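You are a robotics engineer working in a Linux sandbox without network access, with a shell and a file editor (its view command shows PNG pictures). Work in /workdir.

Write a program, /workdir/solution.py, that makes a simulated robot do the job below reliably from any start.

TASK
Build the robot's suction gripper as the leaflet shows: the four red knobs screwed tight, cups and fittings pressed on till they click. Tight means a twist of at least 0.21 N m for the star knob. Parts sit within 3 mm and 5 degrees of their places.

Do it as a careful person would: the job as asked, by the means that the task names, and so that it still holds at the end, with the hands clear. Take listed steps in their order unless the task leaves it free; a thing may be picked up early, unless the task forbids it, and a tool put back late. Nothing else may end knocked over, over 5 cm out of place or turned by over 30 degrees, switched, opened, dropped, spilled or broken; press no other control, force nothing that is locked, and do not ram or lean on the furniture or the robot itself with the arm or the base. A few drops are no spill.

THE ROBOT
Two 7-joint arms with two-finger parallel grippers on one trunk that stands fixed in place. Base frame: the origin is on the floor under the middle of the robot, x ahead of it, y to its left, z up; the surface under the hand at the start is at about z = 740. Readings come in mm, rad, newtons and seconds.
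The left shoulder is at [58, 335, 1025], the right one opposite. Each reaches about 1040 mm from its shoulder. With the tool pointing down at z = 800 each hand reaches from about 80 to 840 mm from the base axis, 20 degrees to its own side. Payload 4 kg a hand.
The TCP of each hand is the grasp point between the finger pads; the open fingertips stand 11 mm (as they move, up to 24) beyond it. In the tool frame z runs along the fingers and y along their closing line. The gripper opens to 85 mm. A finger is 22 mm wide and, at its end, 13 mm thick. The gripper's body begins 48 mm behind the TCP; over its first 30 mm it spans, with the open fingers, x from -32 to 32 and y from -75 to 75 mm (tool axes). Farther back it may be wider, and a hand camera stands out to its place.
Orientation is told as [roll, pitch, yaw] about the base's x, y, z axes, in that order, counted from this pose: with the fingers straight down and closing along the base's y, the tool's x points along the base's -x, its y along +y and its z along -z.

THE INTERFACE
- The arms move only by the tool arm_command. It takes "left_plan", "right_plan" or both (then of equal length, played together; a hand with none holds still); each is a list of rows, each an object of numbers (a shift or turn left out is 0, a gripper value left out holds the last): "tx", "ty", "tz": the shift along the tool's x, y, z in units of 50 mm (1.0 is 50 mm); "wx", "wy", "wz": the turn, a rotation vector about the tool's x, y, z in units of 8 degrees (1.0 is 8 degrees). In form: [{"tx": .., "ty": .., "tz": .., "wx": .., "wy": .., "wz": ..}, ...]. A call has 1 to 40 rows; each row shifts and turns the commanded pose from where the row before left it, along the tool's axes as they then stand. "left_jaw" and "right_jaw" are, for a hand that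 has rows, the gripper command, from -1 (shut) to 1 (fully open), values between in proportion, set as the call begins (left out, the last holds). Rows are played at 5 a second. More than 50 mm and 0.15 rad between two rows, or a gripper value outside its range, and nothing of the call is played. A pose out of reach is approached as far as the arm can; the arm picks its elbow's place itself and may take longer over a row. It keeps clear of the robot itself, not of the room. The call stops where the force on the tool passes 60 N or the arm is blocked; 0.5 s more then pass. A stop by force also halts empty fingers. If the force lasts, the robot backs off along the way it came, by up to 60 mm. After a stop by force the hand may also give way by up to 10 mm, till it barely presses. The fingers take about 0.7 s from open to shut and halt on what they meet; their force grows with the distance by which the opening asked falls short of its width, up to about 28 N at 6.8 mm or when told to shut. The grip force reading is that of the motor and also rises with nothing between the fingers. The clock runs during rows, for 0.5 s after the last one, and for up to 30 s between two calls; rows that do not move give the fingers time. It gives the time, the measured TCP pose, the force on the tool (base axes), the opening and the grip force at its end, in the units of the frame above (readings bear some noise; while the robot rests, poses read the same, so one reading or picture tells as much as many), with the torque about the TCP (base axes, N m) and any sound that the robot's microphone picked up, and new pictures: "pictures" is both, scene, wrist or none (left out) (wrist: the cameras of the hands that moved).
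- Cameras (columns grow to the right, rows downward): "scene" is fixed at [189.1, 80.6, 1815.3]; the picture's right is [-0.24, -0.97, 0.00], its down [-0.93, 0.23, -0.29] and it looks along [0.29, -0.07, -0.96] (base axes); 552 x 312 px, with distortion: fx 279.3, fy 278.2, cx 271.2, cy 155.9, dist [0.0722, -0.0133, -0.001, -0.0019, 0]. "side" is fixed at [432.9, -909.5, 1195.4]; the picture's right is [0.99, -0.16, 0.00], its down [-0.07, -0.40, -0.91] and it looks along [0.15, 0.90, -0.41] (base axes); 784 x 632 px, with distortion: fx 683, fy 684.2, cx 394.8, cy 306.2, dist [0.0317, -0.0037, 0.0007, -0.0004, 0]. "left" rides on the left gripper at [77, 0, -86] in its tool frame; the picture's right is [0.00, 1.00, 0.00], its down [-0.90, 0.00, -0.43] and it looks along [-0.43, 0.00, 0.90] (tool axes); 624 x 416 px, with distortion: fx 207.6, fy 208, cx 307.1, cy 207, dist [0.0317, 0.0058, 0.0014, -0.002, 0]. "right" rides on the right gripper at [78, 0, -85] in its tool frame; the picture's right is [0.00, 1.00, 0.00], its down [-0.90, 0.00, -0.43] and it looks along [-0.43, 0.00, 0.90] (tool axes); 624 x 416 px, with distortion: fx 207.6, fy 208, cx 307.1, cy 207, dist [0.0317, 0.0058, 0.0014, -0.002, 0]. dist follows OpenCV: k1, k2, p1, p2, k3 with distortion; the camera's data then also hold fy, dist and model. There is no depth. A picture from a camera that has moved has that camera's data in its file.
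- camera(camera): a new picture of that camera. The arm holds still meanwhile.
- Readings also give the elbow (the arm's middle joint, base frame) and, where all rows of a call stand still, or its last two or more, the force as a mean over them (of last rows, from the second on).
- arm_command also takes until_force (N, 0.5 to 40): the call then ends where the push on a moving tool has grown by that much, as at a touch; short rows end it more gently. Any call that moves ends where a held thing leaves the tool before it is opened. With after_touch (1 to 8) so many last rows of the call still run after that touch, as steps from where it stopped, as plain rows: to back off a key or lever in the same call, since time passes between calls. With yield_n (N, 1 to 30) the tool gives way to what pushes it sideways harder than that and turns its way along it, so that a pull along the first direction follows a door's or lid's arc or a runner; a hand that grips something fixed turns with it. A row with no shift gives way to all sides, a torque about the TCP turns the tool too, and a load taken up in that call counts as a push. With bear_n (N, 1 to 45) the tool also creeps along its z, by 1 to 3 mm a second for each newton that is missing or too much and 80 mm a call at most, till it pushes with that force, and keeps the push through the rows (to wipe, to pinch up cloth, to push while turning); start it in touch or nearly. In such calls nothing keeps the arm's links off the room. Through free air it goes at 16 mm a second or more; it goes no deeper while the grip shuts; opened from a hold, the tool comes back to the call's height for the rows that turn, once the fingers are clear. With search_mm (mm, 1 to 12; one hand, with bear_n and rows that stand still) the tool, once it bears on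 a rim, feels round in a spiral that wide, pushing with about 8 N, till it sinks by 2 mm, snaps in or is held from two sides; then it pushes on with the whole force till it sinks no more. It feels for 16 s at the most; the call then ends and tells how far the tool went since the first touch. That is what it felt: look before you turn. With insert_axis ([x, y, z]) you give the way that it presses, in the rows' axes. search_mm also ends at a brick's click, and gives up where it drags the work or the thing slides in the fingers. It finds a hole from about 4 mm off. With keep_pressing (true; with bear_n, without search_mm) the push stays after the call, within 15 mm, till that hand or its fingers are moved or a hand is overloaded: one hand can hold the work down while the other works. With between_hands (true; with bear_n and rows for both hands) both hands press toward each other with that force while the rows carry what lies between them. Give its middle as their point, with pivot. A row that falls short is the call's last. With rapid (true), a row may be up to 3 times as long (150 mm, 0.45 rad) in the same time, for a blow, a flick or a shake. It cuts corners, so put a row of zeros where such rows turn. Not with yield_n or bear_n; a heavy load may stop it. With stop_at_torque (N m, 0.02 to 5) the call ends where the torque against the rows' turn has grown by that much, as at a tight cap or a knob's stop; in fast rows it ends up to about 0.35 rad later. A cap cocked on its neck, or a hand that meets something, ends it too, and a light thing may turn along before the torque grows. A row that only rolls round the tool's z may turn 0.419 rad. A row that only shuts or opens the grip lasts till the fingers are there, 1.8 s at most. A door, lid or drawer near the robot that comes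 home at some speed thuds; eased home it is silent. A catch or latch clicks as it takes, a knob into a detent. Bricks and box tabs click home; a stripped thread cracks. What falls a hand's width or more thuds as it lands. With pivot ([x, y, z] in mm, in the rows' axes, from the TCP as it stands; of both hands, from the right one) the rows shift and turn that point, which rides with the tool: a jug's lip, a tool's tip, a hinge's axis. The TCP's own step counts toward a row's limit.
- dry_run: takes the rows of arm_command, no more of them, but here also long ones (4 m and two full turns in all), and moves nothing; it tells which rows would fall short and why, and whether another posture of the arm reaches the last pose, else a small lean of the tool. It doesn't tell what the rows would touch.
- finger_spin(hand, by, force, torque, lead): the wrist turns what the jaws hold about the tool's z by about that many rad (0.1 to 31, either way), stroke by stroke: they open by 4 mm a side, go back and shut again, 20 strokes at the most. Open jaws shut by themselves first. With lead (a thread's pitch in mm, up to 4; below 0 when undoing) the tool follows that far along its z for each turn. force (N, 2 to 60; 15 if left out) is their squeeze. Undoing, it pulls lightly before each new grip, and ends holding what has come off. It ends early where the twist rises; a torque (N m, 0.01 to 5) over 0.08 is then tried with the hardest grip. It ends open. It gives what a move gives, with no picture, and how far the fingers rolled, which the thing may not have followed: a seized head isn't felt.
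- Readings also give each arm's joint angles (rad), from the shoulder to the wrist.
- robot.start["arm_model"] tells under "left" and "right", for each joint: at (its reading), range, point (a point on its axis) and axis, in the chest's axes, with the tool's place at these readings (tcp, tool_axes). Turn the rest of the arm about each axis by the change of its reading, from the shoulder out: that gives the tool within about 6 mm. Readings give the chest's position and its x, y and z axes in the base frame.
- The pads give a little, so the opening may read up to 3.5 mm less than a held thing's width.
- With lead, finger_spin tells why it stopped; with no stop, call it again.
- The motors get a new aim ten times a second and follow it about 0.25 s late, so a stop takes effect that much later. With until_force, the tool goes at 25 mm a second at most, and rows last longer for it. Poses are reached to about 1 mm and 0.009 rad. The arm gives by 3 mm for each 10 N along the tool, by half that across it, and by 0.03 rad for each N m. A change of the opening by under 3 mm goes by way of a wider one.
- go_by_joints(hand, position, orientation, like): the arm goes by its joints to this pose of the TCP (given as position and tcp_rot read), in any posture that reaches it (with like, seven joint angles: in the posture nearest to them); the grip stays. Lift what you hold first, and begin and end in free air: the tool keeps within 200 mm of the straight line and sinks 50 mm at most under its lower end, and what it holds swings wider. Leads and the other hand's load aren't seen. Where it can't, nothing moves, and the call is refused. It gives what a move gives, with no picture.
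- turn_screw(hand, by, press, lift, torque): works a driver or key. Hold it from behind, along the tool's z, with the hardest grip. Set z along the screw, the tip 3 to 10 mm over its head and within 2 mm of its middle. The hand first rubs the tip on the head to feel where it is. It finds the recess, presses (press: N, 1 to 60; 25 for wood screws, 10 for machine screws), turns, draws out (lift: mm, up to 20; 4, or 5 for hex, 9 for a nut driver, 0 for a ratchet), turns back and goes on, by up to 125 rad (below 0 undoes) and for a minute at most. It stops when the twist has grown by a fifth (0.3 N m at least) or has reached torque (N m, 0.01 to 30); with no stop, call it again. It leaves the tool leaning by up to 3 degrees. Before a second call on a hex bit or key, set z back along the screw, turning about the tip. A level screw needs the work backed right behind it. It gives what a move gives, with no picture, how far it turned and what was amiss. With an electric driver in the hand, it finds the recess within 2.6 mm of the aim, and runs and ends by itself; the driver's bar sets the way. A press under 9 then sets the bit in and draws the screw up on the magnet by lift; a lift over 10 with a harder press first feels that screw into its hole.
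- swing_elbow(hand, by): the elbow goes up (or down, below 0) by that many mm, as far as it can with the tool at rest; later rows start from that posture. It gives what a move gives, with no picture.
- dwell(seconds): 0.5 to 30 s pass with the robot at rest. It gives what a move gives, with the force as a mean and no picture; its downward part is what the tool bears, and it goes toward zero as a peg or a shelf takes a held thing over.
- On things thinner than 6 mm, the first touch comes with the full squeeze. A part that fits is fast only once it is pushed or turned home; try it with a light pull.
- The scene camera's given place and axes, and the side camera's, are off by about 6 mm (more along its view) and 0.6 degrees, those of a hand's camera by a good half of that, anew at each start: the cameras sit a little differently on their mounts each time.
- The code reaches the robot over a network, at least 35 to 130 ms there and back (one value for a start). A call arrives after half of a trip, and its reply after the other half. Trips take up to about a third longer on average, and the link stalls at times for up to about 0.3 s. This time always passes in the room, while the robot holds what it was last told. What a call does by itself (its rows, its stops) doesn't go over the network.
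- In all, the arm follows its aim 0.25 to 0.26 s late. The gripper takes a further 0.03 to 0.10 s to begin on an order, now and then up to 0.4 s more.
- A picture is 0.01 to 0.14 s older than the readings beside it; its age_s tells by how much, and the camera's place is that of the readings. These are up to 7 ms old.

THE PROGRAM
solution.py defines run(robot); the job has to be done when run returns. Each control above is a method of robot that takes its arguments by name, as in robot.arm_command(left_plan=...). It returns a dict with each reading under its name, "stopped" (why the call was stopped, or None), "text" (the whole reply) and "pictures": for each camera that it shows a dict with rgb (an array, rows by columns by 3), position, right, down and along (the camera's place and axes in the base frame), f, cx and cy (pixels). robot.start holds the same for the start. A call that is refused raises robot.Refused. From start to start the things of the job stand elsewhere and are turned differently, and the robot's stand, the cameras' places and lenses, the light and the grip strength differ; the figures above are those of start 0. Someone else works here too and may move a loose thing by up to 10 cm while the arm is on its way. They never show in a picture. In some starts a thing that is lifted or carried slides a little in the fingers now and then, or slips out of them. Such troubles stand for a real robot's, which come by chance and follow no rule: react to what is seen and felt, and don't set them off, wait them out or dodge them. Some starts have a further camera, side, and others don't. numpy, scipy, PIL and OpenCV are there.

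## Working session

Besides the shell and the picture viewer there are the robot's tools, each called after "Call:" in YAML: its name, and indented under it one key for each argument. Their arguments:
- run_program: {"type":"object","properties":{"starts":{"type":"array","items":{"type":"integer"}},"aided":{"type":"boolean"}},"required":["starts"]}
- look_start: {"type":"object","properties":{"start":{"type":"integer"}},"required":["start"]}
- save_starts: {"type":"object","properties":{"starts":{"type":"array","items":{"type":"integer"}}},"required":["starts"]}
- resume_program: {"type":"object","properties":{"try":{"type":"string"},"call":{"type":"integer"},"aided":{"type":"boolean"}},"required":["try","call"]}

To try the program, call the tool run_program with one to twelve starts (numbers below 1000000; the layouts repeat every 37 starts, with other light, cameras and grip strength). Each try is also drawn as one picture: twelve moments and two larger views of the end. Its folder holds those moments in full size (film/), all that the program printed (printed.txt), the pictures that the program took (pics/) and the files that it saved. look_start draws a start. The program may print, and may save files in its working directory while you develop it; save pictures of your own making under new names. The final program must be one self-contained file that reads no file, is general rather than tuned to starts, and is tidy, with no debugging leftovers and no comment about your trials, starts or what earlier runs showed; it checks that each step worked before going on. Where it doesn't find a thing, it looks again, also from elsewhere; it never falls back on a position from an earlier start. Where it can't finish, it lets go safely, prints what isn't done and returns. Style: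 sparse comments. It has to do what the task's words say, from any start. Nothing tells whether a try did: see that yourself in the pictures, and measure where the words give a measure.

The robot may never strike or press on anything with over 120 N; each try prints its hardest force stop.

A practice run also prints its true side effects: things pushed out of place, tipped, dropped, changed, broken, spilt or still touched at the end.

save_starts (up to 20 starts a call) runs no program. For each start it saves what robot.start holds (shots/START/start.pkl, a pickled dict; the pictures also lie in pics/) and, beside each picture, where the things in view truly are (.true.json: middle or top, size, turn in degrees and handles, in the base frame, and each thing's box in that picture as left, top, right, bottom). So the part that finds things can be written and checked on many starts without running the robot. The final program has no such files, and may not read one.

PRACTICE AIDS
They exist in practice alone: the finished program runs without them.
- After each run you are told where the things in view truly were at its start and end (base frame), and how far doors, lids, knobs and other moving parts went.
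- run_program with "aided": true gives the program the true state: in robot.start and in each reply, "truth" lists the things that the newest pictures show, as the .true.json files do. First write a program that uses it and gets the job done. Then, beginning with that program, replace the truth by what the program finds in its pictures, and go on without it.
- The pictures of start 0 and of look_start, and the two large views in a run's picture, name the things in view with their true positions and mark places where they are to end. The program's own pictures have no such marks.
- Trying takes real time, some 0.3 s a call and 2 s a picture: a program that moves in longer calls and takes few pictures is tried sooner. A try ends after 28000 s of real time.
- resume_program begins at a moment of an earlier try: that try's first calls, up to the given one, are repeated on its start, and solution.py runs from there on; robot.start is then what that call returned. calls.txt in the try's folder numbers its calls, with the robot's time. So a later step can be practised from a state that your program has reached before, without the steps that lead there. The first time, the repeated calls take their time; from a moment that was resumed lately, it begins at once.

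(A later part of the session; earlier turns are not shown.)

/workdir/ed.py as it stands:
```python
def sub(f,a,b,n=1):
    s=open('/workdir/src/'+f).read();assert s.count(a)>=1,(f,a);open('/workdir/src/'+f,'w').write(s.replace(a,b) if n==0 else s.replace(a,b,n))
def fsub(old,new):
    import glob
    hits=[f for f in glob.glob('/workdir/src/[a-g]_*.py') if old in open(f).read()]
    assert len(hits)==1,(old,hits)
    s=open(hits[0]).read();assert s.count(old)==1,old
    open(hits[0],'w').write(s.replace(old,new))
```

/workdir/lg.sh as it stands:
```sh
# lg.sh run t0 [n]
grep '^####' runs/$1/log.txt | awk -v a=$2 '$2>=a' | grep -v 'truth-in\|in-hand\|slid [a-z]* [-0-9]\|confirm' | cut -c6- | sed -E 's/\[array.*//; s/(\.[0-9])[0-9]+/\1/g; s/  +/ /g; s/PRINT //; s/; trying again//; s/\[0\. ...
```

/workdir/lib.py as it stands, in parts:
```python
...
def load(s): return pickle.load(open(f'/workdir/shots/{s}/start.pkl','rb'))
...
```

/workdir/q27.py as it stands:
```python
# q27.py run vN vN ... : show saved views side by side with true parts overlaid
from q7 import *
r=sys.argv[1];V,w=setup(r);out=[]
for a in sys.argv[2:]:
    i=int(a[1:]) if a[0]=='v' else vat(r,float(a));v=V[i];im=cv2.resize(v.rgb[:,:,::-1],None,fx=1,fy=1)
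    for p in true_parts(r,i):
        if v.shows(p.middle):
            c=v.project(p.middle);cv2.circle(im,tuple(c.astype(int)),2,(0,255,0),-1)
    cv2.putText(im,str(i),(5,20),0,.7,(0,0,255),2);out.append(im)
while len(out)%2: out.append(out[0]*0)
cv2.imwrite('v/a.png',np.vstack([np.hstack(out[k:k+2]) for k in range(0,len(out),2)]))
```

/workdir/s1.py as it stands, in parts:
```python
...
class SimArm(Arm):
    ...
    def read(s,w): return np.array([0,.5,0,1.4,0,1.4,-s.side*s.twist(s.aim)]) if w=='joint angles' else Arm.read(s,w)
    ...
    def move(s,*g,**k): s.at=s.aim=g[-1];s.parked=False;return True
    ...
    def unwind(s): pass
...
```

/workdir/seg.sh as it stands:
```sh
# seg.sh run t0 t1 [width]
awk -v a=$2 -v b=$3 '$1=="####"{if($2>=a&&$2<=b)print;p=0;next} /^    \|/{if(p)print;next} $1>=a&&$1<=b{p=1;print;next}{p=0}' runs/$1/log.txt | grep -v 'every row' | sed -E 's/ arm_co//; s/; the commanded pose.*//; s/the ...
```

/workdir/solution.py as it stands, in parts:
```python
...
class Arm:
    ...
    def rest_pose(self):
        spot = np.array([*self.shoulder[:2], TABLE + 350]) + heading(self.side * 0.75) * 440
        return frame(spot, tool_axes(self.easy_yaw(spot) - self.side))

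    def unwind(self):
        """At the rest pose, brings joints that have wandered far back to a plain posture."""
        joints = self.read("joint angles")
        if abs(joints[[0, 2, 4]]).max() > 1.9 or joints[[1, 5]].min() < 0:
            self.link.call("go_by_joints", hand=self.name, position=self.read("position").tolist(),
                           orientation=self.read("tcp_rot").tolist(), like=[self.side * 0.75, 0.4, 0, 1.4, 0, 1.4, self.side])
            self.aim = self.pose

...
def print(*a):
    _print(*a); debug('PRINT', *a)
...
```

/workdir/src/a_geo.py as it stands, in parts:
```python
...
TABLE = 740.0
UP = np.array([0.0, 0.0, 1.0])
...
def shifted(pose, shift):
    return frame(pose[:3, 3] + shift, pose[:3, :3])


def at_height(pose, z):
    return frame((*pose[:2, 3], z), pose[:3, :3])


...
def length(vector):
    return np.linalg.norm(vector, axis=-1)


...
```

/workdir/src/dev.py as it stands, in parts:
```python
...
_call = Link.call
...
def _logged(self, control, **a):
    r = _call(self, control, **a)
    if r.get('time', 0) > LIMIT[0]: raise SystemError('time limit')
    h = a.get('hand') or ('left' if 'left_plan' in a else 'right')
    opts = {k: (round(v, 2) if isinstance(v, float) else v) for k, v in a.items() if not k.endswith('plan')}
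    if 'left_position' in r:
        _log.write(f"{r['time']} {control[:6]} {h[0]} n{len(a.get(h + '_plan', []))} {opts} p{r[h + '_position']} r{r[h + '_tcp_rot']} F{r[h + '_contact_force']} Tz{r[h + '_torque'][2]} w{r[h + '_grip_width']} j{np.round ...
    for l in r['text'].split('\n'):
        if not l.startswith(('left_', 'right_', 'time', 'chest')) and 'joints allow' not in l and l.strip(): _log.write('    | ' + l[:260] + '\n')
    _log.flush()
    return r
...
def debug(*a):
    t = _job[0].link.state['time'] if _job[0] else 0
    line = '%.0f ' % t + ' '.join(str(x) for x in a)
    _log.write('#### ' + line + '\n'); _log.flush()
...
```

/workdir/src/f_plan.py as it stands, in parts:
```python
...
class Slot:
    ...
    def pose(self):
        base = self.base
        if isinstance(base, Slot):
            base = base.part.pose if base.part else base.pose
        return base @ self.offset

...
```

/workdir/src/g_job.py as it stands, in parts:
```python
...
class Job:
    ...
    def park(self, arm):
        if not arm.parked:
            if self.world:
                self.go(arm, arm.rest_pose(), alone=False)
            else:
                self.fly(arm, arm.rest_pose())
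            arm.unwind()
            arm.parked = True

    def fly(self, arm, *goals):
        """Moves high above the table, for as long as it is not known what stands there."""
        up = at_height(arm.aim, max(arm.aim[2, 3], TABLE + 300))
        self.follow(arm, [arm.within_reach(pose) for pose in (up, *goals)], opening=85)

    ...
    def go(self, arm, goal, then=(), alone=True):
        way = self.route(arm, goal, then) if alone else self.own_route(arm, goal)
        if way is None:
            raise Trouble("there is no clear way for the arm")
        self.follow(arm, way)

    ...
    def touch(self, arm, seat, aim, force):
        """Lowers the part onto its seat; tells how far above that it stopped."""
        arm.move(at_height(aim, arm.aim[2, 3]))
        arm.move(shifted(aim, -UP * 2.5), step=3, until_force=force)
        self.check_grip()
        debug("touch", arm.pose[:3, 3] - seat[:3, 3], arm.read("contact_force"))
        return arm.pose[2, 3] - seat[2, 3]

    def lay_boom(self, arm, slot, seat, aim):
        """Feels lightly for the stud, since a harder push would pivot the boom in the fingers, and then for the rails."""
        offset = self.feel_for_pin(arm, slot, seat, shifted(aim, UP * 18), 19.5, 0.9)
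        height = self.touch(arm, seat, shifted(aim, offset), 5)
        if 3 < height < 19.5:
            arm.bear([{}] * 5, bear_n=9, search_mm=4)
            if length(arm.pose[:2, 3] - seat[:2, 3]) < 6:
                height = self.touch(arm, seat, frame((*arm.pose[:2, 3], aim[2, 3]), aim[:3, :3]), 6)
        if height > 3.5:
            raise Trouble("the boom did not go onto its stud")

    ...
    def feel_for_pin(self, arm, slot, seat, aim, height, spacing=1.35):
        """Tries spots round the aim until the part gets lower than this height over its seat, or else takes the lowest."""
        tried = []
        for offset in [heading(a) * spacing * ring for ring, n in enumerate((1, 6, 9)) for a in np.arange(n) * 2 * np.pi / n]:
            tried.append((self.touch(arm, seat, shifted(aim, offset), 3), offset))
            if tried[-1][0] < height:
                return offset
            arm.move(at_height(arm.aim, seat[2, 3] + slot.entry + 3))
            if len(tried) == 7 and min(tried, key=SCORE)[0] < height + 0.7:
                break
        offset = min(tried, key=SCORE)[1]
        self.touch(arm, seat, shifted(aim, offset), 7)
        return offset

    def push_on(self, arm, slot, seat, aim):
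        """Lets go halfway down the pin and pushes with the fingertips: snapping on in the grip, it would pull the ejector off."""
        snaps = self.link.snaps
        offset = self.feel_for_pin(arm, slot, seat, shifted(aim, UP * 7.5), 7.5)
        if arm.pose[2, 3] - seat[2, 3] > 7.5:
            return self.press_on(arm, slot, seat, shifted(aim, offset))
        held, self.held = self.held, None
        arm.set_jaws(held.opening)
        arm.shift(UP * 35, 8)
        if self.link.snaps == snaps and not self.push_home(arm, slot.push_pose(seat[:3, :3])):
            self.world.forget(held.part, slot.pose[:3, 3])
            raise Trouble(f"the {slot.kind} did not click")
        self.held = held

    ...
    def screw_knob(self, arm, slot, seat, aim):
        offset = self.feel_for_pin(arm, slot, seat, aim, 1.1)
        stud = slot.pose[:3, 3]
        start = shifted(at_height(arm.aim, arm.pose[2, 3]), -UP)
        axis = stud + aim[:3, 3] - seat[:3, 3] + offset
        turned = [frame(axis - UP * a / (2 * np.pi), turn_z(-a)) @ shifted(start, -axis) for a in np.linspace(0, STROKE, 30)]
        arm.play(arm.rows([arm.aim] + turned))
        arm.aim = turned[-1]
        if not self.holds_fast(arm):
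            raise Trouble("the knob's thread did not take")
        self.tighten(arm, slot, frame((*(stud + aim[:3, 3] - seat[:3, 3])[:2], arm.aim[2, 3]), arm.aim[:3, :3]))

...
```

Call:
run_program:
  starts: [0,29,26,7]
  aided: true

```text
start 0: the program ran to its end; ended at 732 s after 443 calls; force stops 0; side effects: none; picture: runs/034_start0/film.png
truly, at the start (base frame, mm): gripper boom middle [399.0, 351.0, 755.0], turned 82.0 degrees; gripper boom middle [451.0, 294.0, 755.0], turned -91.0 degrees; gripper boom middle [552.0, 300.0, 755.0], turned -139.0 degrees; gripper boom middle [669.0, 246.0, 755.0], turned -48.0 degrees; star knob middle [459.0, 135.0, 750.0], turned -123.0 degrees; bellows cup middle [510.0, -376.0, 755.0], turned 62.0 degrees; star knob middle [623.0, 20.0, 750.0], turned -128.0 degrees; bellows cup middle [490.0, -166.0, 755.0], turned -5.0 degrees; star knob middle [561.0, 422.0, 750.0], turned -8.0 degrees; bellows cup middle [664.0, -78.0, 755.0], turned -81.0 degrees; star knob middle [639.0, 138.0, 750.0], turned 114.0 degrees; bellows cup middle [586.0, -134.0, 755.0], turned 2.0 degrees; vacuum filter middle [718.0, -283.0, 761.0], turned -155.0 degrees; vacuum ejector middle [405.0, -87.0, 760.0], turned -37.0 degrees; exhaust silencer middle [451.0, -454.0, 759.0], turned 62.0 degrees; panel sensor middle [440.0, -269.0, 763.0], turned -15.0 degrees
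truly, at the end (base frame, mm): gripper boom middle [430.0, 80.0, 815.0], turned 135.0 degrees; gripper boom middle [588.0, -79.0, 815.0], turned -45.0 degrees; gripper boom middle [431.0, -80.0, 815.0], turned -135.0 degrees; gripper boom middle [589.0, 78.0, 815.0], turned 45.0 degrees; star knob middle [459.0, 135.0, 750.0], turned -123.0 degrees; bellows cup middle [510.0, -376.0, 755.0], turned 62.0 degrees; star knob middle [576.0, -227.0, 750.0], turned 29.0 degrees; bellows cup middle [490.0, -166.0, 755.0], turned -5.0 degrees; star knob middle [561.0, 422.0, 750.0], turned -8.0 degrees; bellows cup middle [664.0, -78.0, 755.0], turned -81.0 degrees; star knob middle [639.0, 138.0, 750.0], turned 114.0 degrees; bellows cup middle [605.0, -329.0, 755.0], turned 89.0 degrees; vacuum filter middle [718.0, -283.0, 761.0], turned -155.0 degrees; vacuum ejector middle [377.0, -224.0, 760.0], turned 13.0 degrees; exhaust silencer middle [451.0, -454.0, 759.0], turned 62.0 degrees; panel sensor middle [440.0, -269.0, 763.0], turned -15.0 degrees
the boom did not stay in its place; trying again.
the boom did not stay in its place; trying again.
    ^^^^^^^^^^^^^^^^^^^^^^^^^^^^^^^
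SystemError: booms done

real 622 sim 732 cpu 104

start 29: the program ran to its end; ended at 480 s after 238 calls; force stops 0; side effects: none; picture: runs/034_start29/film.png
truly, at the start (base frame, mm): gripper boom middle [276.0, 152.0, 755.0], turned -50.0 degrees; gripper boom middle [418.0, 341.0, 755.0], turned -79.0 degrees; gripper boom middle [571.0, 286.0, 755.0], turned 90.0 degrees; gripper boom middle [543.0, 92.0, 755.0], turned -17.0 degrees; star knob middle [343.0, 435.0, 750.0], turned 75.0 degrees; bellows cup middle [431.0, -222.0, 755.0], turned 47.0 degrees; star knob middle [420.0, 125.0, 750.0], turned 118.0 degrees; bellows cup middle [362.0, -137.0, 755.0], turned 23.0 degrees; star knob middle [582.0, -37.0, 750.0], turned 25.0 degrees; bellows cup middle [273.0, -18.0, 755.0], turned -49.0 degrees; star knob middle [500.0, 407.0, 750.0], turned 119.0 degrees; bellows cup middle [260.0, -130.0, 755.0], turned -145.0 degrees; vacuum filter middle [448.0, -123.0, 761.0], turned 179.0 degrees; vacuum ejector middle [335.0, -336.0, 760.0], turned 77.0 degrees; exhaust silencer middle [272.0, -192.0, 759.0], turned 174.0 degrees; panel sensor middle [341.0, -81.0, 763.0], turned -82.0 degrees
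truly, at the end (base frame, mm): gripper boom middle [489.0, 78.0, 815.0], turned 45.0 degrees; gripper boom middle [331.0, 78.0, 815.0], turned 135.0 degrees; gripper boom middle [329.0, -80.0, 823.0], turned -135.0 degrees; gripper boom middle [489.0, -80.0, 821.0], turned -45.0 degrees; star knob middle [343.0, 435.0, 750.0], turned 75.0 degrees; bellows cup middle [431.0, -222.0, 755.0], turned 47.0 degrees; bellows cup middle [362.0, -137.0, 755.0], turned 23.0 degrees; star knob middle [582.0, -37.0, 750.0], turned 25.0 degrees; bellows cup middle [273.0, -18.0, 755.0], turned -49.0 degrees; star knob middle [500.0, 407.0, 750.0], turned 119.0 degrees; bellows cup middle [258.0, -130.0, 755.0], turned -142.0 degrees; vacuum filter middle [448.0, -123.0, 761.0], turned 179.0 degrees; vacuum ejector middle [335.0, -336.0, 760.0], turned 77.0 degrees; exhaust silencer middle [272.0, -192.0, 759.0], turned 174.0 degrees; panel sensor middle [251.0, -275.0, 763.0], turned -121.0 degrees
the sensor is not as it was; trying again.
the sensor caught on something; trying again.
the boom slid in the fingers; trying again.
    ^^^^^^^^^^^^^^^^^^^^^^^^^^^^^^^
SystemError: booms done

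real 414 sim 479 cpu 79

start 26: the program ran to its end; ended at 666 s after 426 calls; force stops 0; side effects: none; picture: runs/034_start26/film.png
truly, at the start (base frame, mm): gripper boom middle [364.0, 475.0, 755.0], turned -54.0 degrees; gripper boom middle [489.0, 425.0, 755.0], turned 108.0 degrees; gripper boom middle [509.0, 233.0, 755.0], turned -10.0 degrees; gripper boom middle [710.0, 374.0, 755.0], turned 144.0 degrees; star knob middle [407.0, 158.0, 750.0], turned -50.0 degrees; bellows cup middle [776.0, -224.0, 755.0], turned -63.0 degrees; star knob middle [368.0, 305.0, 750.0], turned -91.0 degrees; bellows cup middle [422.0, 21.0, 755.0], turned -152.0 degrees; star knob middle [607.0, 219.0, 750.0], turned 62.0 degrees; bellows cup middle [535.0, -95.0, 755.0], turned -56.0 degrees; star knob middle [361.0, 225.0, 750.0], turned 175.0 degrees; bellows cup middle [599.0, -266.0, 755.0], turned -107.0 degrees; vacuum filter middle [638.0, -76.0, 761.0], turned -96.0 degrees; vacuum ejector middle [642.0, -167.0, 760.0], turned -161.0 degrees; exhaust silencer middle [410.0, -185.0, 759.0], turned 151.0 degrees; panel sensor middle [357.0, -424.0, 763.0], turned -128.0 degrees
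truly, at the end (base frame, mm): gripper boom middle [431.0, -30.0, 815.0], turned -135.0 degrees; gripper boom middle [589.0, -29.0, 815.0], turned -45.0 degrees; gripper boom middle [588.0, 129.0, 815.0], turned 45.0 degrees; gripper boom middle [431.0, 129.0, 815.0], turned 135.0 degrees; star knob middle [450.0, 324.0, 750.0], turned -30.0 degrees; bellows cup middle [776.0, -224.0, 755.0], turned -63.0 degrees; star knob middle [368.0, 305.0, 750.0], turned -91.0 degrees; bellows cup middle [401.0, -276.0, 755.0], turned 178.0 degrees; star knob middle [607.0, 219.0, 750.0], turned 62.0 degrees; bellows cup middle [535.0, -95.0, 755.0], turned -56.0 degrees; star knob middle [361.0, 225.0, 750.0], turned 175.0 degrees; bellows cup middle [599.0, -266.0, 755.0], turned -107.0 degrees; vacuum filter middle [525.0, -199.0, 761.0], turned -81.0 degrees; vacuum ejector middle [642.0, -167.0, 760.0], turned -161.0 degrees; exhaust silencer middle [410.0, -185.0, 759.0], turned 151.0 degrees; panel sensor middle [357.0, -424.0, 763.0], turned -128.0 degrees
the boom is not as it was; trying again.
the boom did not stay in its place; trying again.
the boom did not stay in its place; trying again.
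the arm cannot take any of the planned grips; trying again.
the arm cannot take any of the planned grips; trying again.
the arm cannot take any of the planned grips; trying again.
the arm cannot take any of the planned grips; trying again.
the arm cannot take any of the planned grips; trying again.
the arm cannot take any of the planned grips; trying again.
    ^^^^^^^^^^^^^^^^^^^^^^^^^^^^^^^
SystemError: booms done

real 575 sim 666 cpu 91

start 7: the program ran to its end; ended at 640 s after 346 calls; force stops 0; side effects: none; picture: runs/034_start7/film.png
truly, at the start (base frame, mm): gripper boom middle [808.0, 334.0, 755.0], turned 49.0 degrees; gripper boom middle [717.0, 312.0, 755.0], turned 106.0 degrees; gripper boom middle [485.0, 267.0, 755.0], turned 176.0 degrees; gripper boom middle [743.0, 170.0, 755.0], turned -133.0 degrees; star knob middle [461.0, 199.0, 750.0], turned 173.0 degrees; bellows cup middle [747.0, -60.0, 755.0], turned 171.0 degrees; star knob middle [484.0, -25.0, 750.0], turned 136.0 degrees; bellows cup middle [584.0, -327.0, 755.0], turned -159.0 degrees; star knob middle [598.0, -128.0, 750.0], turned 96.0 degrees; bellows cup middle [703.0, -397.0, 755.0], turned -126.0 degrees; star knob middle [731.0, 25.0, 750.0], turned 86.0 degrees; bellows cup middle [462.0, -339.0, 755.0], turned 89.0 degrees; vacuum filter middle [679.0, -195.0, 761.0], turned 69.0 degrees; vacuum ejector middle [497.0, -203.0, 760.0], turned -151.0 degrees; exhaust silencer middle [613.0, -212.0, 759.0], turned 96.0 degrees; panel sensor middle [608.0, -268.0, 763.0], turned -152.0 degrees
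truly, at the end (base frame, mm): gripper boom middle [531.0, 79.0, 815.0], turned 135.0 degrees; gripper boom middle [532.0, -79.0, 815.0], turned -135.0 degrees; gripper boom middle [690.0, -80.0, 815.0], turned -45.0 degrees; gripper boom middle [688.0, 79.0, 815.0], turned 46.0 degrees; star knob middle [461.0, 199.0, 750.0], turned 173.0 degrees; bellows cup middle [703.0, -298.0, 755.0], turned 171.0 degrees; star knob middle [484.0, -25.0, 750.0], turned 136.0 degrees; bellows cup middle [584.0, -327.0, 755.0], turned -159.0 degrees; star knob middle [598.0, -128.0, 750.0], turned 96.0 degrees; bellows cup middle [703.0, -397.0, 755.0], turned -126.0 degrees; star knob middle [647.0, 251.0, 750.0], turned 73.0 degrees; bellows cup middle [462.0, -339.0, 755.0], turned 89.0 degrees; vacuum filter middle [679.0, -195.0, 761.0], turned 69.0 degrees; vacuum ejector middle [497.0, -203.0, 760.0], turned -151.0 degrees; exhaust silencer middle [613.0, -212.0, 759.0], turned 96.0 degrees; panel sensor middle [608.0, -268.0, 763.0], turned -152.0 degrees
the boom did not stay in its place; trying again.
the boom did not stay in its place; trying again.
    ^^^^^^^^^^^^^^^^^^^^^^^^^^^^^^^
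SystemError: booms done

real 536 sim 640 cpu 91
```

```bash
cd /workdir; grep -h 'mounted boom\|askew' runs/034_*/log.txt | cut -c6- | tr '\n' ';'; echo; cat runs/02[5-9]*/log.txt runs/030*/log.txt | grep 'mounted boom' | awk '{printf "%.1f\n", int($5*20)/20*1.0001}' | sort | uniq -c | tr '\n' ' '; cat runs/02[5-9]*/log.txt runs/030*/log.txt | grep 'mounted boom' | awk '$5<0.74{printf "%s/%s ",$5,$6}'; echo; sh lg.sh 034_start26 380 45; grep -c touch runs/034_*/log.txt
```

```text
254 mounted boom 0.85 0.63;278 PRINT askew on purpose;288 mounted boom 0.00 0.63;291 mounted boom 0.01 0.64;294 mounted boom 0.03 0.65;511 mounted boom 0.81 0.63;533 PRINT askew on purpose;542 mounted boom 0.34 0.54;546 mounted boom 0.30 0.56;549 mounted boom 0.30 0.55;691 mounted boom 0.85 0.63;732 mounted boom 0.84 0.53;277 mounted boom 0.87 0.63;299 PRINT askew on purpose;308 mounted boom 0.03 0.63;311 mounted boom 0.15 0.68;314 mounted boom 0.15 0.66;378 mounted boom 0.84 0.54;406 PRINT askew on purpose;415 mounted boom 0.09 0.54;419 mounted boom 0.09 0.55;422 mounted boom 0.06 0.53;594 mounted boom 0.88 0.57;666 mounted boom 0.85 0.53;376 mounted boom 0.87 0.64;396 PRINT askew on purpose;408 mounted boom 0.76 0.62;441 mounted boom 0.88 0.54;463 PRINT askew on purpose;473 mounted boom 0.47 0.53;479 mounted boom 0.52 0.60;226 mounted boom 0.88 0.54;255 PRINT askew on purpose;264 mounted boom 0.03 0.63;270 mounted boom 0.25 0.67;273 mounted boom 0.23 0.68;444 mounted boom 0.80 0.58;473 PRINT askew on purpose;483 mounted boom 0.26 0.47;487 mounted boom 0.29 0.55;491 mounted boom 0.22 0.54;601 mounted boom 0.84 0.53;640 mounted boom 0.85 0.53;
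      1 0.0       2 0.1       4 0.4       2 0.7      38 0.8     101 0.9 0.69/0.62 0.44/0.53 0.73/0.65 0.09/0.58 0.07/0.65 0.00/0.65 0.41/0.53 0.37/0.54 0.43/0.56 
387 pick boom left cost 1.0 lean 0 
406 askew on purpose
408 touch [3.1 0.0 23.6] [0.2 0.1 -2.2]
415 mounted boom 0.0 0.5
419 mounted boom 0.0 0.5
422 mounted boom 0.0 0.5
422 boom did not stay in its place.
425 forget boom [-79.2 79.2 69.3]
435 found boom [-117.1 94.2 11.] 0.9
444 settle boom 5476.4 5476.4 5579.4 [0. 1. 0.] [0. 1. 0.0] 
444 > boom [-116.1 93.9 11.] blocked 1
462 pick boom right cost 3.0 lean 40 
506 settle boom 1653.3 1653.3 1696.5 [1. 0. 0.] [1. -0.0 0.] 
506 > boom [-9.7 424.4 55.] blocked 1
516 pick boom left cost 3.4 lean 40 
552 settle boom 6571.1 4202.8 6875.4 [0. 0. 1.] [-0.0 0.0 1.] 
552 > boom [199.6 324.1 9.4] blocked 0
562 pick boom left cost 1.8 lean 11 
580 touch [-0.5 -2.1 23.7] [-0.9 0. 0.]
583 touch [-0.2 -0.5 23.1] [-0.3 0.6 0.7]
586 touch [-1.4 0.2 14.8] [1. 0.1 -1.6]
589 touch [-0.4 0.1 0.0] [-0.4 1. 0.7]
594 mounted boom 0.8 0.5
594 > boom [38.4 400.0 9.4] blocked 0
594 arm cannot take any of the planned grips.
594 > boom [38.4 400.0 9.4] blocked 0
594 arm cannot take any of the planned grips.
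604 > boom [38.4 400.0 9.4] blocked 0
604 arm cannot take any of the planned grips.
604 > boom [38.4 400.0 9.4] blocked 0
604 arm cannot take any of the planned grips.
613 > boom [38.4 400.0 9.4] blocked 0
613 arm cannot take any of the planned grips.
613 > boom [38.4 400.0 9.4] blocked 0
613 arm cannot take any of the planned grips.
631 > boom [38.4 400.0 9.4] blocked 0
634 pick boom left cost 0.8 lean 0 
653 touch [0. -0.9 23.2] [0.7 0.5 -0.5]
656 touch [1.1 -1.8 24.0] [-0.4 -0.1 -0.2]
659 touch [0.2 -0.9 15.8] [0.1 0.2 -0.6]
662 touch [-0.4 -0.6 0.3] [-0.4 0.6 -1.4]
666 mounted boom 0.8 0.5
666 ^^^^^^^^^^^^^^^^^^^^^^^^^^^^^^^
666 real 575 sim 666 cpu 91
runs/034_start0/log.txt:36
runs/034_start26/log.txt:14
runs/034_start29/log.txt:7
runs/034_start7/log.txt:12
```

```bash
cd /workdir; awk '/^#### 594 mounted/{p=1} p' runs/034_start26/log.txt | head -400 | cut -c1-250 | awk '/^    \|/{k=substr($0,1,200); gsub(/[0-9.]+/,"N",k); if(!(k in s)){s[k]=1;print};next} /dry_ru/{next} {print}' | head -50
```

```text
#### 594 mounted boom 0.88 0.57
#### 594 step boom boom [ 38.46 400.04   9.4 ] blocked 0
    | left hand would fall short: row 10, 11, 12 (row 10: joint 6, 7 at its end (1 is at the shoulder); short by 24.0 mm and 0.052 rad; another posture of the arm reaches the last pose)
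#### 594 PRINT the arm cannot take any of the planned grips; trying again.
#### 594 step boom boom [ 38.46 400.04   9.4 ] blocked 0
#### 594 PRINT the arm cannot take any of the planned grips; trying again.
    | every row is in reach
598.5 arm_co l n14 {} p[380.3, 632.2, 1092.2] r[0.001, 0.004, 2.749] F[0.5, 0.3, 0.1] Tz0.03 w36.4 j[-0.0, 0.5, 1.3, 1.4, 2.7, -1.6, -1.5] v79
601.5 arm_co l n6 {'until_force': 6} p[379.5, 633.1, 1150.8] r[0.0, 0.004, 2.749] F[0.3, 0.0, 0.0] Tz0.02 w35.8 j[-0.1, 0.5, 1.3, 1.2, 2.7, -1.8, -1.6] v79
604.4 arm_co l n6 {'until_force': 6} p[379.1, 632.6, 1210.8] r[0.0, 0.004, 2.749] F[-0.3, -0.8, -0.5] Tz-0.02 w35.8 j[-0.2, 0.5, 1.2, 0.9, 2.6, -2.0, -1.6] v79
#### 604 step boom boom [ 38.46 400.04   9.4 ] blocked 0
#### 604 PRINT the arm cannot take any of the planned grips; trying again.
#### 604 step boom boom [ 38.46 400.04   9.4 ] blocked 0
#### 604 PRINT the arm cannot take any of the planned grips; trying again.
606.9 arm_co l n3 {} p[379.4, 634.5, 1092.8] r[-0.002, 0.002, 2.752] F[-0.6, -0.5, -0.1] Tz0.02 w36.5 j[-0.0, 0.5, 1.3, 1.4, 2.7, -1.6, -1.5] v79
609.9 arm_co l n6 {'until_force': 6} p[379.1, 633.2, 1152.6] r[-0.003, 0.002, 2.751] F[0.2, -0.6, -0.1] Tz0.01 w36.5 j[-0.1, 0.5, 1.3, 1.2, 2.7, -1.8, -1.6] v79
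612.8 arm_co l n6 {'until_force': 6} p[379.0, 633.1, 1212.0] r[-0.003, 0.002, 2.751] F[0.1, 0.0, 0.9] Tz-0.02 w36.5 j[-0.2, 0.5, 1.2, 0.9, 2.6, -2.0, -1.6] v79
#### 613 step boom boom [ 38.46 400.04   9.4 ] blocked 0
#### 613 PRINT the arm cannot take any of the planned grips; trying again.
#### 613 step boom boom [ 38.46 400.04   9.4 ] blocked 0
#### 613 PRINT the arm cannot take any of the planned grips; trying again.
615.2 arm_co l n3 {} p[379.0, 631.8, 1090.2] r[0.0, 0.002, 2.751] F[0.8, -0.1, -0.2] Tz0.02 w36.1 j[0.0, 0.5, 1.3, 1.4, 2.7, -1.6, -1.5] v79
631.0 go_by_ l n0 {'hand': 'left', 'position': [379.0, 631.8, 1090.2], 'orientation': [0.0, 0.002, 2.751], 'like': [0.75, 0.4, 0, 1.4, 0, 1.4, 1]} p[379.3, 631.6, 1090.4] r[-0.002, 0.003, 2.752] F[0.6, 0.1, -0.3] Tz-0.01 w36.1 j[-0.2, 0.4, 0.9, 1.4, 
#### 631 step boom boom [ 38.46 400.04   9.4 ] blocked 0
633.9 arm_co l n9 {} p[537.9, 454.8, 837.4] r[0.003, -0.002, 2.622] F[-1.3, 0.6, 0.0] Tz0.01 w36.5 j[0.2, 0.8, 0.7, 1.6, -0.6, 1.0, 1.3] v79
#### 634 pick boom left cost 0.8 lean 0 [0. 0. 0.]
634.6 arm_co l n1 {'left_jaw': -0.15} p[538.0, 455.1, 837.9] r[0.004, 0.0, 2.623] F[0.1, 0.2, 0.5] Tz0.0 w36.5 j[0.2, 0.7, 0.7, 1.7, -0.6, 1.0, 1.3] v79
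635.6 arm_co l n2 {'pictures': 'wrist'} p[538.0, 455.2, 837.9] r[0.004, 0.0, 2.623] F[0.0, 0.0, -0.3] Tz0.05 w36.5 j[0.2, 0.7, 0.7, 1.7, -0.6, 1.0, 1.3] v79
#### 636 confirm boom 0.92 1.00
636.8 arm_co l n1 {} p[537.4, 455.7, 822.1] r[0.0, -0.001, 2.625] F[-0.2, 1.7, 0.2] Tz0.03 w36.1 j[0.2, 0.8, 0.7, 1.7, -0.6, 0.9, 1.3] v80
639.3 arm_co l n5 {'until_force': 6} p[537.1, 456.7, 770.7] r[-0.004, -0.005, 2.625] F[0.3, 0.4, 0.0] Tz-0.01 w36.1 j[0.1, 0.8, 0.6, 1.7, -0.6, 0.8, 1.3] v80
640.5 arm_co l n1 {'left_jaw': -1.0} p[537.1, 456.7, 771.0] r[-0.006, -0.003, 2.625] F[-0.4, 0.7, 0.1] Tz-0.03 w22.1 j[0.1, 0.8, 0.6, 1.7, -0.6, 0.8, 1.3] v80
641.5 arm_co l n2 {'pictures': 'wrist'} p[537.0, 456.7, 771.0] r[-0.006, -0.005, 2.625] F[-0.5, 0.2, 0.5] Tz0.0 w22.1 j[0.1, 0.8, 0.6, 1.7, -0.6, 0.8, 1.3] v80
#### 642 in-hand boom match 0.93 [-0.09  0.    0.  ] miss [ 1.8   0.45 -1.3 ]
643.0 arm_co l n2 {'until_force': 8} p[537.5, 455.7, 791.0] r[-0.004, -0.005, 2.623] F[-0.2, -0.1, -0.9] Tz0.01 w22.1 j[0.1, 0.8, 0.7, 1.7, -0.6, 0.9, 1.3] v81
647.4 arm_co l n19 {} p[422.8, -36.9, 875.8] r[0.004, -0.004, -2.36] F[-0.4, 0.0, -0.7] Tz-0.04 w22.1 j[1.4, 0.9, 1.1, 1.5, -0.8, 1.2, -0.9] v81
648.4 arm_co l n2 {'pictures': 'wrist'} p[422.9, -36.6, 875.9] r[0.004, -0.004, -2.36] F[0.3, 0.5, -0.3] Tz0.0 w22.1 j[1.4, 0.9, 1.1, 1.5, -0.8, 1.2, -0.9] v81
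#### 648 slid boom 6850 0.0 [16.9 16.9 19.9 20.6 27.3 25.9]
#### 648 truth-in-hand (tool axes) [ 0.17  0.29 -0.48]
649.8 arm_co l n3 {'until_force': 5} p[420.0, -40.8, 863.9] r[0.003, -0.003, -2.351] F[0.3, 0.8, -1.0] Tz-0.04 w22.1 j[1.4, 0.9, 1.1, 1.6, -0.8, 1.2, -0.9] v82
650.6 arm_co l n1 {'until_force': 5} p[419.0, -40.7, 859.6] r[0.003, -0.005, -2.351] F[-0.9, -0.4, -0.9] Tz0.01 w22.1 j[1.4, 0.9, 1.1, 1.6, -0.8, 1.2, -0.9] v82
651.4 arm_co l n1 {'until_force': 5} p[419.0, -41.2, 856.9] r[0.003, -0.003, -2.351] F[-0.4, -1.3, -1.2] Tz0.0 w22.1 j[1.4, 0.9, 1.1, 1.6, -0.8, 1.2, -0.9] v82
652.1 arm_co l n1 {} p[420.7, -40.8, 857.0] r[0.003, -0.005, -2.349] F[-0.3, 0.7, -1.4] Tz-0.02 w22.1 j[1.4, 0.9, 1.1, 1.6, -0.8, 1.2, -0.9] v82
653.3 arm_co l n4 {'until_force': 3} p[421.2, -40.1, 854.1] r[0.003, -0.003, -2.349] F[0.7, 0.5, -0.5] Tz0.03 w22.1 j[1.4, 0.9, 1.1, 1.6, -0.8, 1.2, -0.9] v82
    | stopped in row 3 (left hand): the force on the tool changed by as much as was asked; the commanded pose now lies on the row's line, as far along as the tool got
#### 653 touch [ 0.   -0.91 23.24] [ 0.7  0.5 -0.5]
654.1 arm_co l n1 {} p[420.9, -40.6, 858.1] r[0.003, -0.003, -2.351] F[0.1, 0.0, -1.0] Tz0.01 w22.1 j[1.4, 0.9, 1.1, 1.6, -0.8, 1.2, -0.9] v82
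654.8 arm_co l n1 {} p[422.2, -40.6, 858.7] r[0.003, -0.003, -2.351] F[0.2, 0.5, -0.9] Tz-0.01 w22.1 j[1.4, 0.9, 1.1, 1.6, -0.8, 1.2, -0.9] v82
656.0 arm_co l n4 {'until_force': 3} p[422.3, -41.0, 854.9] r[0.003, -0.002, -2.351] F[-0.4, -0.1, -0.2] Tz0.01 w22.1 j[1.4, 0.9, 1.1, 1.6, -0.8, 1.2, -0.9] v82
#### 656 touch [ 1.1  -1.81 24.04] [-0.4 -0.1 -0.2]
```

```bash
cd /workdir; grep ' 59[4-9]\.\| 60[0-9]\.' runs/034_start26/calls.txt | grep -v dry | head; cat > probe.py <<'E'
import numpy as np
def run(robot):
    s = robot.start
    print(s['left_position'], s['left_joint angles'])
    for k, (dz, like) in enumerate([(0, [0.75, 0.4, 0, 1.4, 0, 1.4, 1])] * 3 + [(0, [0.0, 0.4, 1, 1.4, 0, 1.4, 1]), (30, [0.75, 0.4, 0, 1.4, 0, 1.4, 1]), (60, [0.75, 0.4, 0, 1.4, 0, 1.4, 1])]):
        try:
            r = robot.go_by_joints(hand='left', position=(np.array(s['left_position']) + [0, 0, dz]).tolist(), orientation=s['left_tcp_rot'], like=like)
            print(k, r['left_joint angles'], r['time']); break
        except robot.Refused as e:
            print(k, e)
E
cp probe.py solution.py
```

```text
358 598.5 s arm_command
359 601.5 s arm_command
360 604.4 s arm_command
376 606.9 s arm_command
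377 609.9 s arm_command
```

Call:
resume_program:
  try: "034_start26"
  call: 358
  aided: true

```text
start 26: the program ran to its end; ended at 616 s after 1 calls; force stops 0; side effects: none; picture: runs/035_start26/film.png
truly, at the start (base frame, mm): gripper boom middle [364.0, 475.0, 755.0], turned -54.0 degrees; gripper boom middle [489.0, 425.0, 755.0], turned 108.0 degrees; gripper boom middle [509.0, 233.0, 755.0], turned -10.0 degrees; gripper boom middle [710.0, 374.0, 755.0], turned 144.0 degrees; star knob middle [407.0, 158.0, 750.0], turned -50.0 degrees; bellows cup middle [776.0, -224.0, 755.0], turned -63.0 degrees; star knob middle [368.0, 305.0, 750.0], turned -91.0 degrees; bellows cup middle [422.0, 21.0, 755.0], turned -152.0 degrees; star knob middle [607.0, 219.0, 750.0], turned 62.0 degrees; bellows cup middle [535.0, -95.0, 755.0], turned -56.0 degrees; star knob middle [361.0, 225.0, 750.0], turned 175.0 degrees; bellows cup middle [599.0, -266.0, 755.0], turned -107.0 degrees; vacuum filter middle [638.0, -76.0, 761.0], turned -96.0 degrees; vacuum ejector middle [642.0, -167.0, 760.0], turned -161.0 degrees; exhaust silencer middle [410.0, -185.0, 759.0], turned 151.0 degrees; panel sensor middle [357.0, -424.0, 763.0], turned -128.0 degrees
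truly, at the end (base frame, mm): gripper boom middle [361.0, 49.0, 751.0], turned 122.0 degrees; gripper boom middle [489.0, 425.0, 755.0], turned 108.0 degrees; gripper boom middle [672.0, 77.0, 755.0], turned 50.0 degrees; gripper boom middle [366.0, 138.0, 751.0], turned 96.0 degrees; star knob middle [449.0, 323.0, 750.0], turned -30.0 degrees; bellows cup middle [776.0, -224.0, 755.0], turned -63.0 degrees; star knob middle [368.0, 305.0, 750.0], turned -91.0 degrees; bellows cup middle [400.0, -277.0, 755.0], turned 178.0 degrees; star knob middle [607.0, 219.0, 750.0], turned 62.0 degrees; bellows cup middle [535.0, -95.0, 755.0], turned -56.0 degrees; star knob middle [361.0, 225.0, 750.0], turned 175.0 degrees; bellows cup middle [599.0, -266.0, 755.0], turned -107.0 degrees; vacuum filter middle [526.0, -199.0, 761.0], turned -81.0 degrees; vacuum ejector middle [642.0, -167.0, 760.0], turned -161.0 degrees; exhaust silencer middle [410.0, -185.0, 759.0], turned 151.0 degrees; panel sensor middle [357.0, -424.0, 763.0], turned -128.0 degrees
[380.0, 630.1, 1111.8] [-0.007, 0.478, 1.267, 1.316, 2.683, -1.662, -1.552]
0 [-0.211, 0.351, 0.826, 1.312, -0.257, 1.583, 1.395] 616.0
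```

```bash
cd /workdir; grep -rh 'joints allow' runs/0[01]*/printed.txt runs/0[01]*/log.txt 2>/dev/null | cut -c1-260 | head -3; python - <<'E'
from ed import fsub,sub
sub('dev.py','''    r = _call(self, control, **a)
''','''    try: r = _call(self, control, **a)
    except Trouble as t:
        debug('PRINT REFUSED', str(t)[:200]); raise
''')
sub('dev.py',"""and 'joints allow' not in l and""","""and ('joints allow' not in l or control != 'dry_run') and""")
fsub('''            if self.world:
                self.go(arm, arm.rest_pose(), alone=False)
            else:
                self.fly(arm, arm.rest_pose())
            arm.unwind()
''','''            try:
                self.go(arm, arm.rest_pose(), alone=False) if self.world else self.fly(arm, arm.rest_pose())
            finally:
                arm.unwind()
''')
fsub('''        """At the rest pose, brings joints that have wandered far back to a plain posture."""
        joints = self.read("joint angles")
        if abs(joints[[0, 2, 4]]).max() > 1.9 or joints[[1, 5]].min() < 0:
''','''        """Near the rest pose, brings joints that have wandered far back to a plain posture."""
        joints = self.read("joint angles")
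        at_rest = length(self.pose[:3, 3] - self.rest_pose()[:3, 3]) < 130 and self.pose[2, 3] > TABLE + 300
        if at_rest and (abs(joints[[0, 2, 4]]).max() > 1.9 or joints[[1, 5]].min() < 0):
''')
fsub('''        offset = self.feel_for_pin(arm, slot, seat, shifted(aim, UP * 18), 19.5, 0.9)
        height = self.touch(arm, seat, shifted(aim, offset), 5)
        if 3 < height < 19.5:
''','''        offset, found = self.feel_for_pin(arm, slot, seat, shifted(aim, UP * 18), 19.5, 0.9)
        height = self.touch(arm, seat, shifted(aim, offset), 5) if found else slot.entry
        if 3 < height < 19.5:
''')
fsub('''                return offset
            arm.move(at_height(arm.aim, seat''','''                return offset, True
            arm.move(at_height(arm.aim, seat''')
fsub('''        self.touch(arm, seat, shifted(aim, offset), 7)
        return offset
''','''        self.touch(arm, seat, shifted(aim, offset), 7)
        return offset, False
''')
fsub('''        offset = self.feel_for_pin(arm, slot, seat, shifted(aim, UP * 7.5), 7.5)''','''        offset, _ = self.feel_for_pin(arm, slot, seat, shifted(aim, UP * 7.5), 7.5)''')
fsub('''        offset = self.feel_for_pin(arm, slot, seat, aim, 1.1)''','''        offset, _ = self.feel_for_pin(arm, slot, seat, aim, 1.1)''')
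E
for r in runs/034_*; do grep '^####' $r/log.txt | awk '$3=="step"{printf "\n"} $3=="touch"{printf "%s ", $0}' | sed -E 's/#### [0-9]+ touch \[([^]]*)\] \[[^]]*\]/(\1)/g; s/(\.[0-9])[0-9]+/\1/g; s/  +/ /g' | grep . | cut -c1-420; done
```

```text
    | right joints allow a turn about the tool's z of: [6.283, -1.222]
    | right joints allow a turn about the tool's z of: [6.283, -1.222]
    | right joints allow a turn about the tool's z of: [6.283, -1.047]
( 0.6 -0.8 22.9 ) ( 0.9 -0.8 23.3 ) ( 1.7 0.0 22.8 ) ( 0.4 -1.7 23.8 ) ( 0.2 -2.4 22.9 ) (-0.4 -2.5 23. ) ( 1.8 -3.2 22.8 ) ( 2.9 -1.3 22.5 ) ( 1.1 -1.9 22.3 ) ( 0.7 -0.5 15. ) ( 0.8 -0.3 -0. ) 
(-0.1 2.1 23.4 ) 
(-0.1 1.3 23.8) ( 0.3 1.0 23.3) ( 0.4 2.2 23.4) (-0.8 2.9 23.5) (-1.3 3.2 23.4) (-1.0 0.9 23.2) (-0.4 0.7 23.2) ( 1.5 0.4 22.9) ( 1.2 2.8 22.9) (-0.1 3.0 23.1) (-2.4 2.7 22.9) (-3.2 1.5 22.8) (-2.7 -0.0 22.8) (-2.2 -0.1 22.4) (-0.6 -0.9 15.7) (-0.5 -0.7 0.0) 
(-2.1 1.9 23.6 ) 
(-0.1 0.9 16.9) (-0.2 0.9 0.1) 
( 0.4 -1.2 24.0) ( 1.1 -0.9 23.4) ( 0.0 -0.5 22.7) (-1.2 -0.7 15.9) (-0.7 -0.9 -0.2) 
(-0.5 0.0 15.9) (-0.5 -0.0 -0.0) 
( 3.4 -0.7 23.7 ) 
( 0.7 -1.0 15.8) ( 0.5 -0.7 -0.0) 
( 3.1 0.0 23.6) 
(-0.5 -2.1 23.7) (-0.2 -0.5 23.1) (-1.4 0.2 14.8) (-0.4 0.1 0.0) 
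( 0. -0.9 23.2) ( 1.1 -1.8 24.0) ( 0.2 -0.9 15.8) (-0.4 -0.6 0.3) 
(-0.0 -1.2 23.5) ( 1.0 0.1 14.4) ( 0.9 0.2 -0.0) 
(-0.0 -1.4 4.6 ) 
(-0.0 1.0 15.4 ) (-0.0 -0.6 0. ) 
(-1.0 0.5 2.7) 
(-0.2 -0.2 14.3) ( 0.2 -0.6 0.0) 
(-0.7 2.7 23.8) 
(-1.5 -0.7 15.2) (-0.5 -1.1 0.1) 
( 5.0 -0.4 23.6) 
( 2.4 0.5 23.9) ( 1.8 1.1 23.7) ( 1.4 1.7 17.9) (0.6 1.0 0.6) 
(-0.2 0.8 14.9) (-0.2 1.2 -0.0) 
```

```bash
cd /workdir; sh seg.sh 034_start29 395 409 150; sh seg.sh 034_start29 462 474 150; python q27.py 034_start29 408 473 476 479; python - <<'E'
import pickle,glob
f=sorted(glob.glob('runs/034_start29/v[0-9]*.pkl'))[-1]
print([(b['centre'],b['yaw'],b['tilt']) for b in pickle.load(open(f,'rb'))['truth'] if 'boom' in b['name']])
E
```

```text
395.5 l n1 {'until_force': 5} p[500.0,-88.7,861.2] r[0.0,-0.002,2.356] F[0.3,0.1,-1.3] Tz0.02 w22.2 v47
396.3 l n1 {'until_force': 5} p[499.9,-88.8,859.2] r[0.0,-0.003,2.356] F[0.7,-0.7,-0.8] Tz0.04 w22.2 v47
#### 396 PRINT askew on purpose
397.2 l n1 {} p[497.4,-89.3,858.8] r[-0.002,0.002,2.354] F[0.5,2.0,1.2] Tz-0.13 w22.2 v47
399.8 l n10 {'until_force': 5} p[497.6,-89.1,836.8] r[0.0,0.009,2.353] F[-0.4,1.4,-1.4] Tz-0.05 w22.2 v47
    | stopped in row 10 : TOUCH
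#### 400 touch [-0.07 -1.49  4.6 ] [-0.4  1.4 -1.4]
402.0 l n8 {'bear_n': 9} p[498.0,-89.1,835.6] r[0.0,0.005,2.356] F[-1.5,3.0,7.0] Tz-0.05 w22.2 v47
403.9 l n1 {'left_jaw': -0.15} p[497.4,-89.1,836.4] r[0.0,0.012,2.353] F[0.4,0.2,-0.2] Tz0.01 w36.5 v47
405.7 l n3 {'until_force': 8} p[498.0,-90.7,861.0] r[-0.002,0.005,2.353] F[0.2,-0.1,-0.3] Tz-0.02 w36.5 v47
406.5 l n1 {} p[498.1,-90.2,885.1] r[-0.002,0.003,2.353] F[-0.7,-0.3,-0.2] Tz0.03 w36.5 v47
407.5 l n2 {'pictures': 'wrist'} p[498.2,-90.5,885.2] r[-0.002,0.003,2.353] F[-0.2,-0.5,0.5] Tz-0.03 w36.5 v47
#### 408 mounted boom 0.76 0.62
#### 408 step boom boom [  7.98 341.14   9.4 ] blocked 0
462.6 l n1 {'until_force': 5} p[319.3,-89.5,858.9] r[0.0,0.004,-2.356] F[0.2,-0.5,-0.7] Tz0.0 w22.1 v55
#### 463 PRINT askew on purpose
463.4 l n1 {} p[318.7,-87.6,860.4] r[0.002,0.002,-2.356] F[-0.1,-0.3,-1.6] Tz-0.02 w22.1 v55
466.1 l n10 {'until_force': 5} p[320.0,-88.5,834.2] r[0.003,0.003,-2.361] F[0.7,-1.7,-2.6] Tz-0.06 w22.1 v55
    | stopped in row 10 : TOUCH
#### 466 touch [-1.06  0.52  2.72] [ 0.7 -1.7 -2.6]
468.3 l n8 {'bear_n': 9} p[320.3,-88.6,831.7] r[0.003,0.009,-2.354] F[1.6,0.5,7.5] Tz0.01 w22.1 v55
469.8 l n1 {'left_jaw': -0.15} p[320.3,-88.6,832.0] r[0.003,0.005,-2.356] F[0.2,-0.2,0.5] Tz-0.01 w36.4 v55
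471.6 l n3 {'until_force': 8} p[318.9,-86.5,857.3] r[0.003,0.005,-2.356] F[0.3,0.2,0.6] Tz-0.01 w36.4 v55
472.4 l n1 {} p[318.3,-85.8,884.0] r[0.001,0.0,-2.356] F[-0.9,-1.6,-0.2] Tz0.01 w36.4 v55
473.4 l n2 {'pictures': 'wrist'} p[318.9,-85.7,883.2] r[-0.002,-0.002,-2.356] F[0.1,-0.6,0.1] Tz-0.01 w36.4 v55
#### 473 mounted boom 0.47 0.53
[([489.0, 78.0, 815.0], 45.0, 0), ([331.0, 78.0, 815.0], 135.0, 0), ([329.0, -80.0, 823.0], -135.0, 14), ([489.0, -80.0, 821.0], -45.0, 6)]
```

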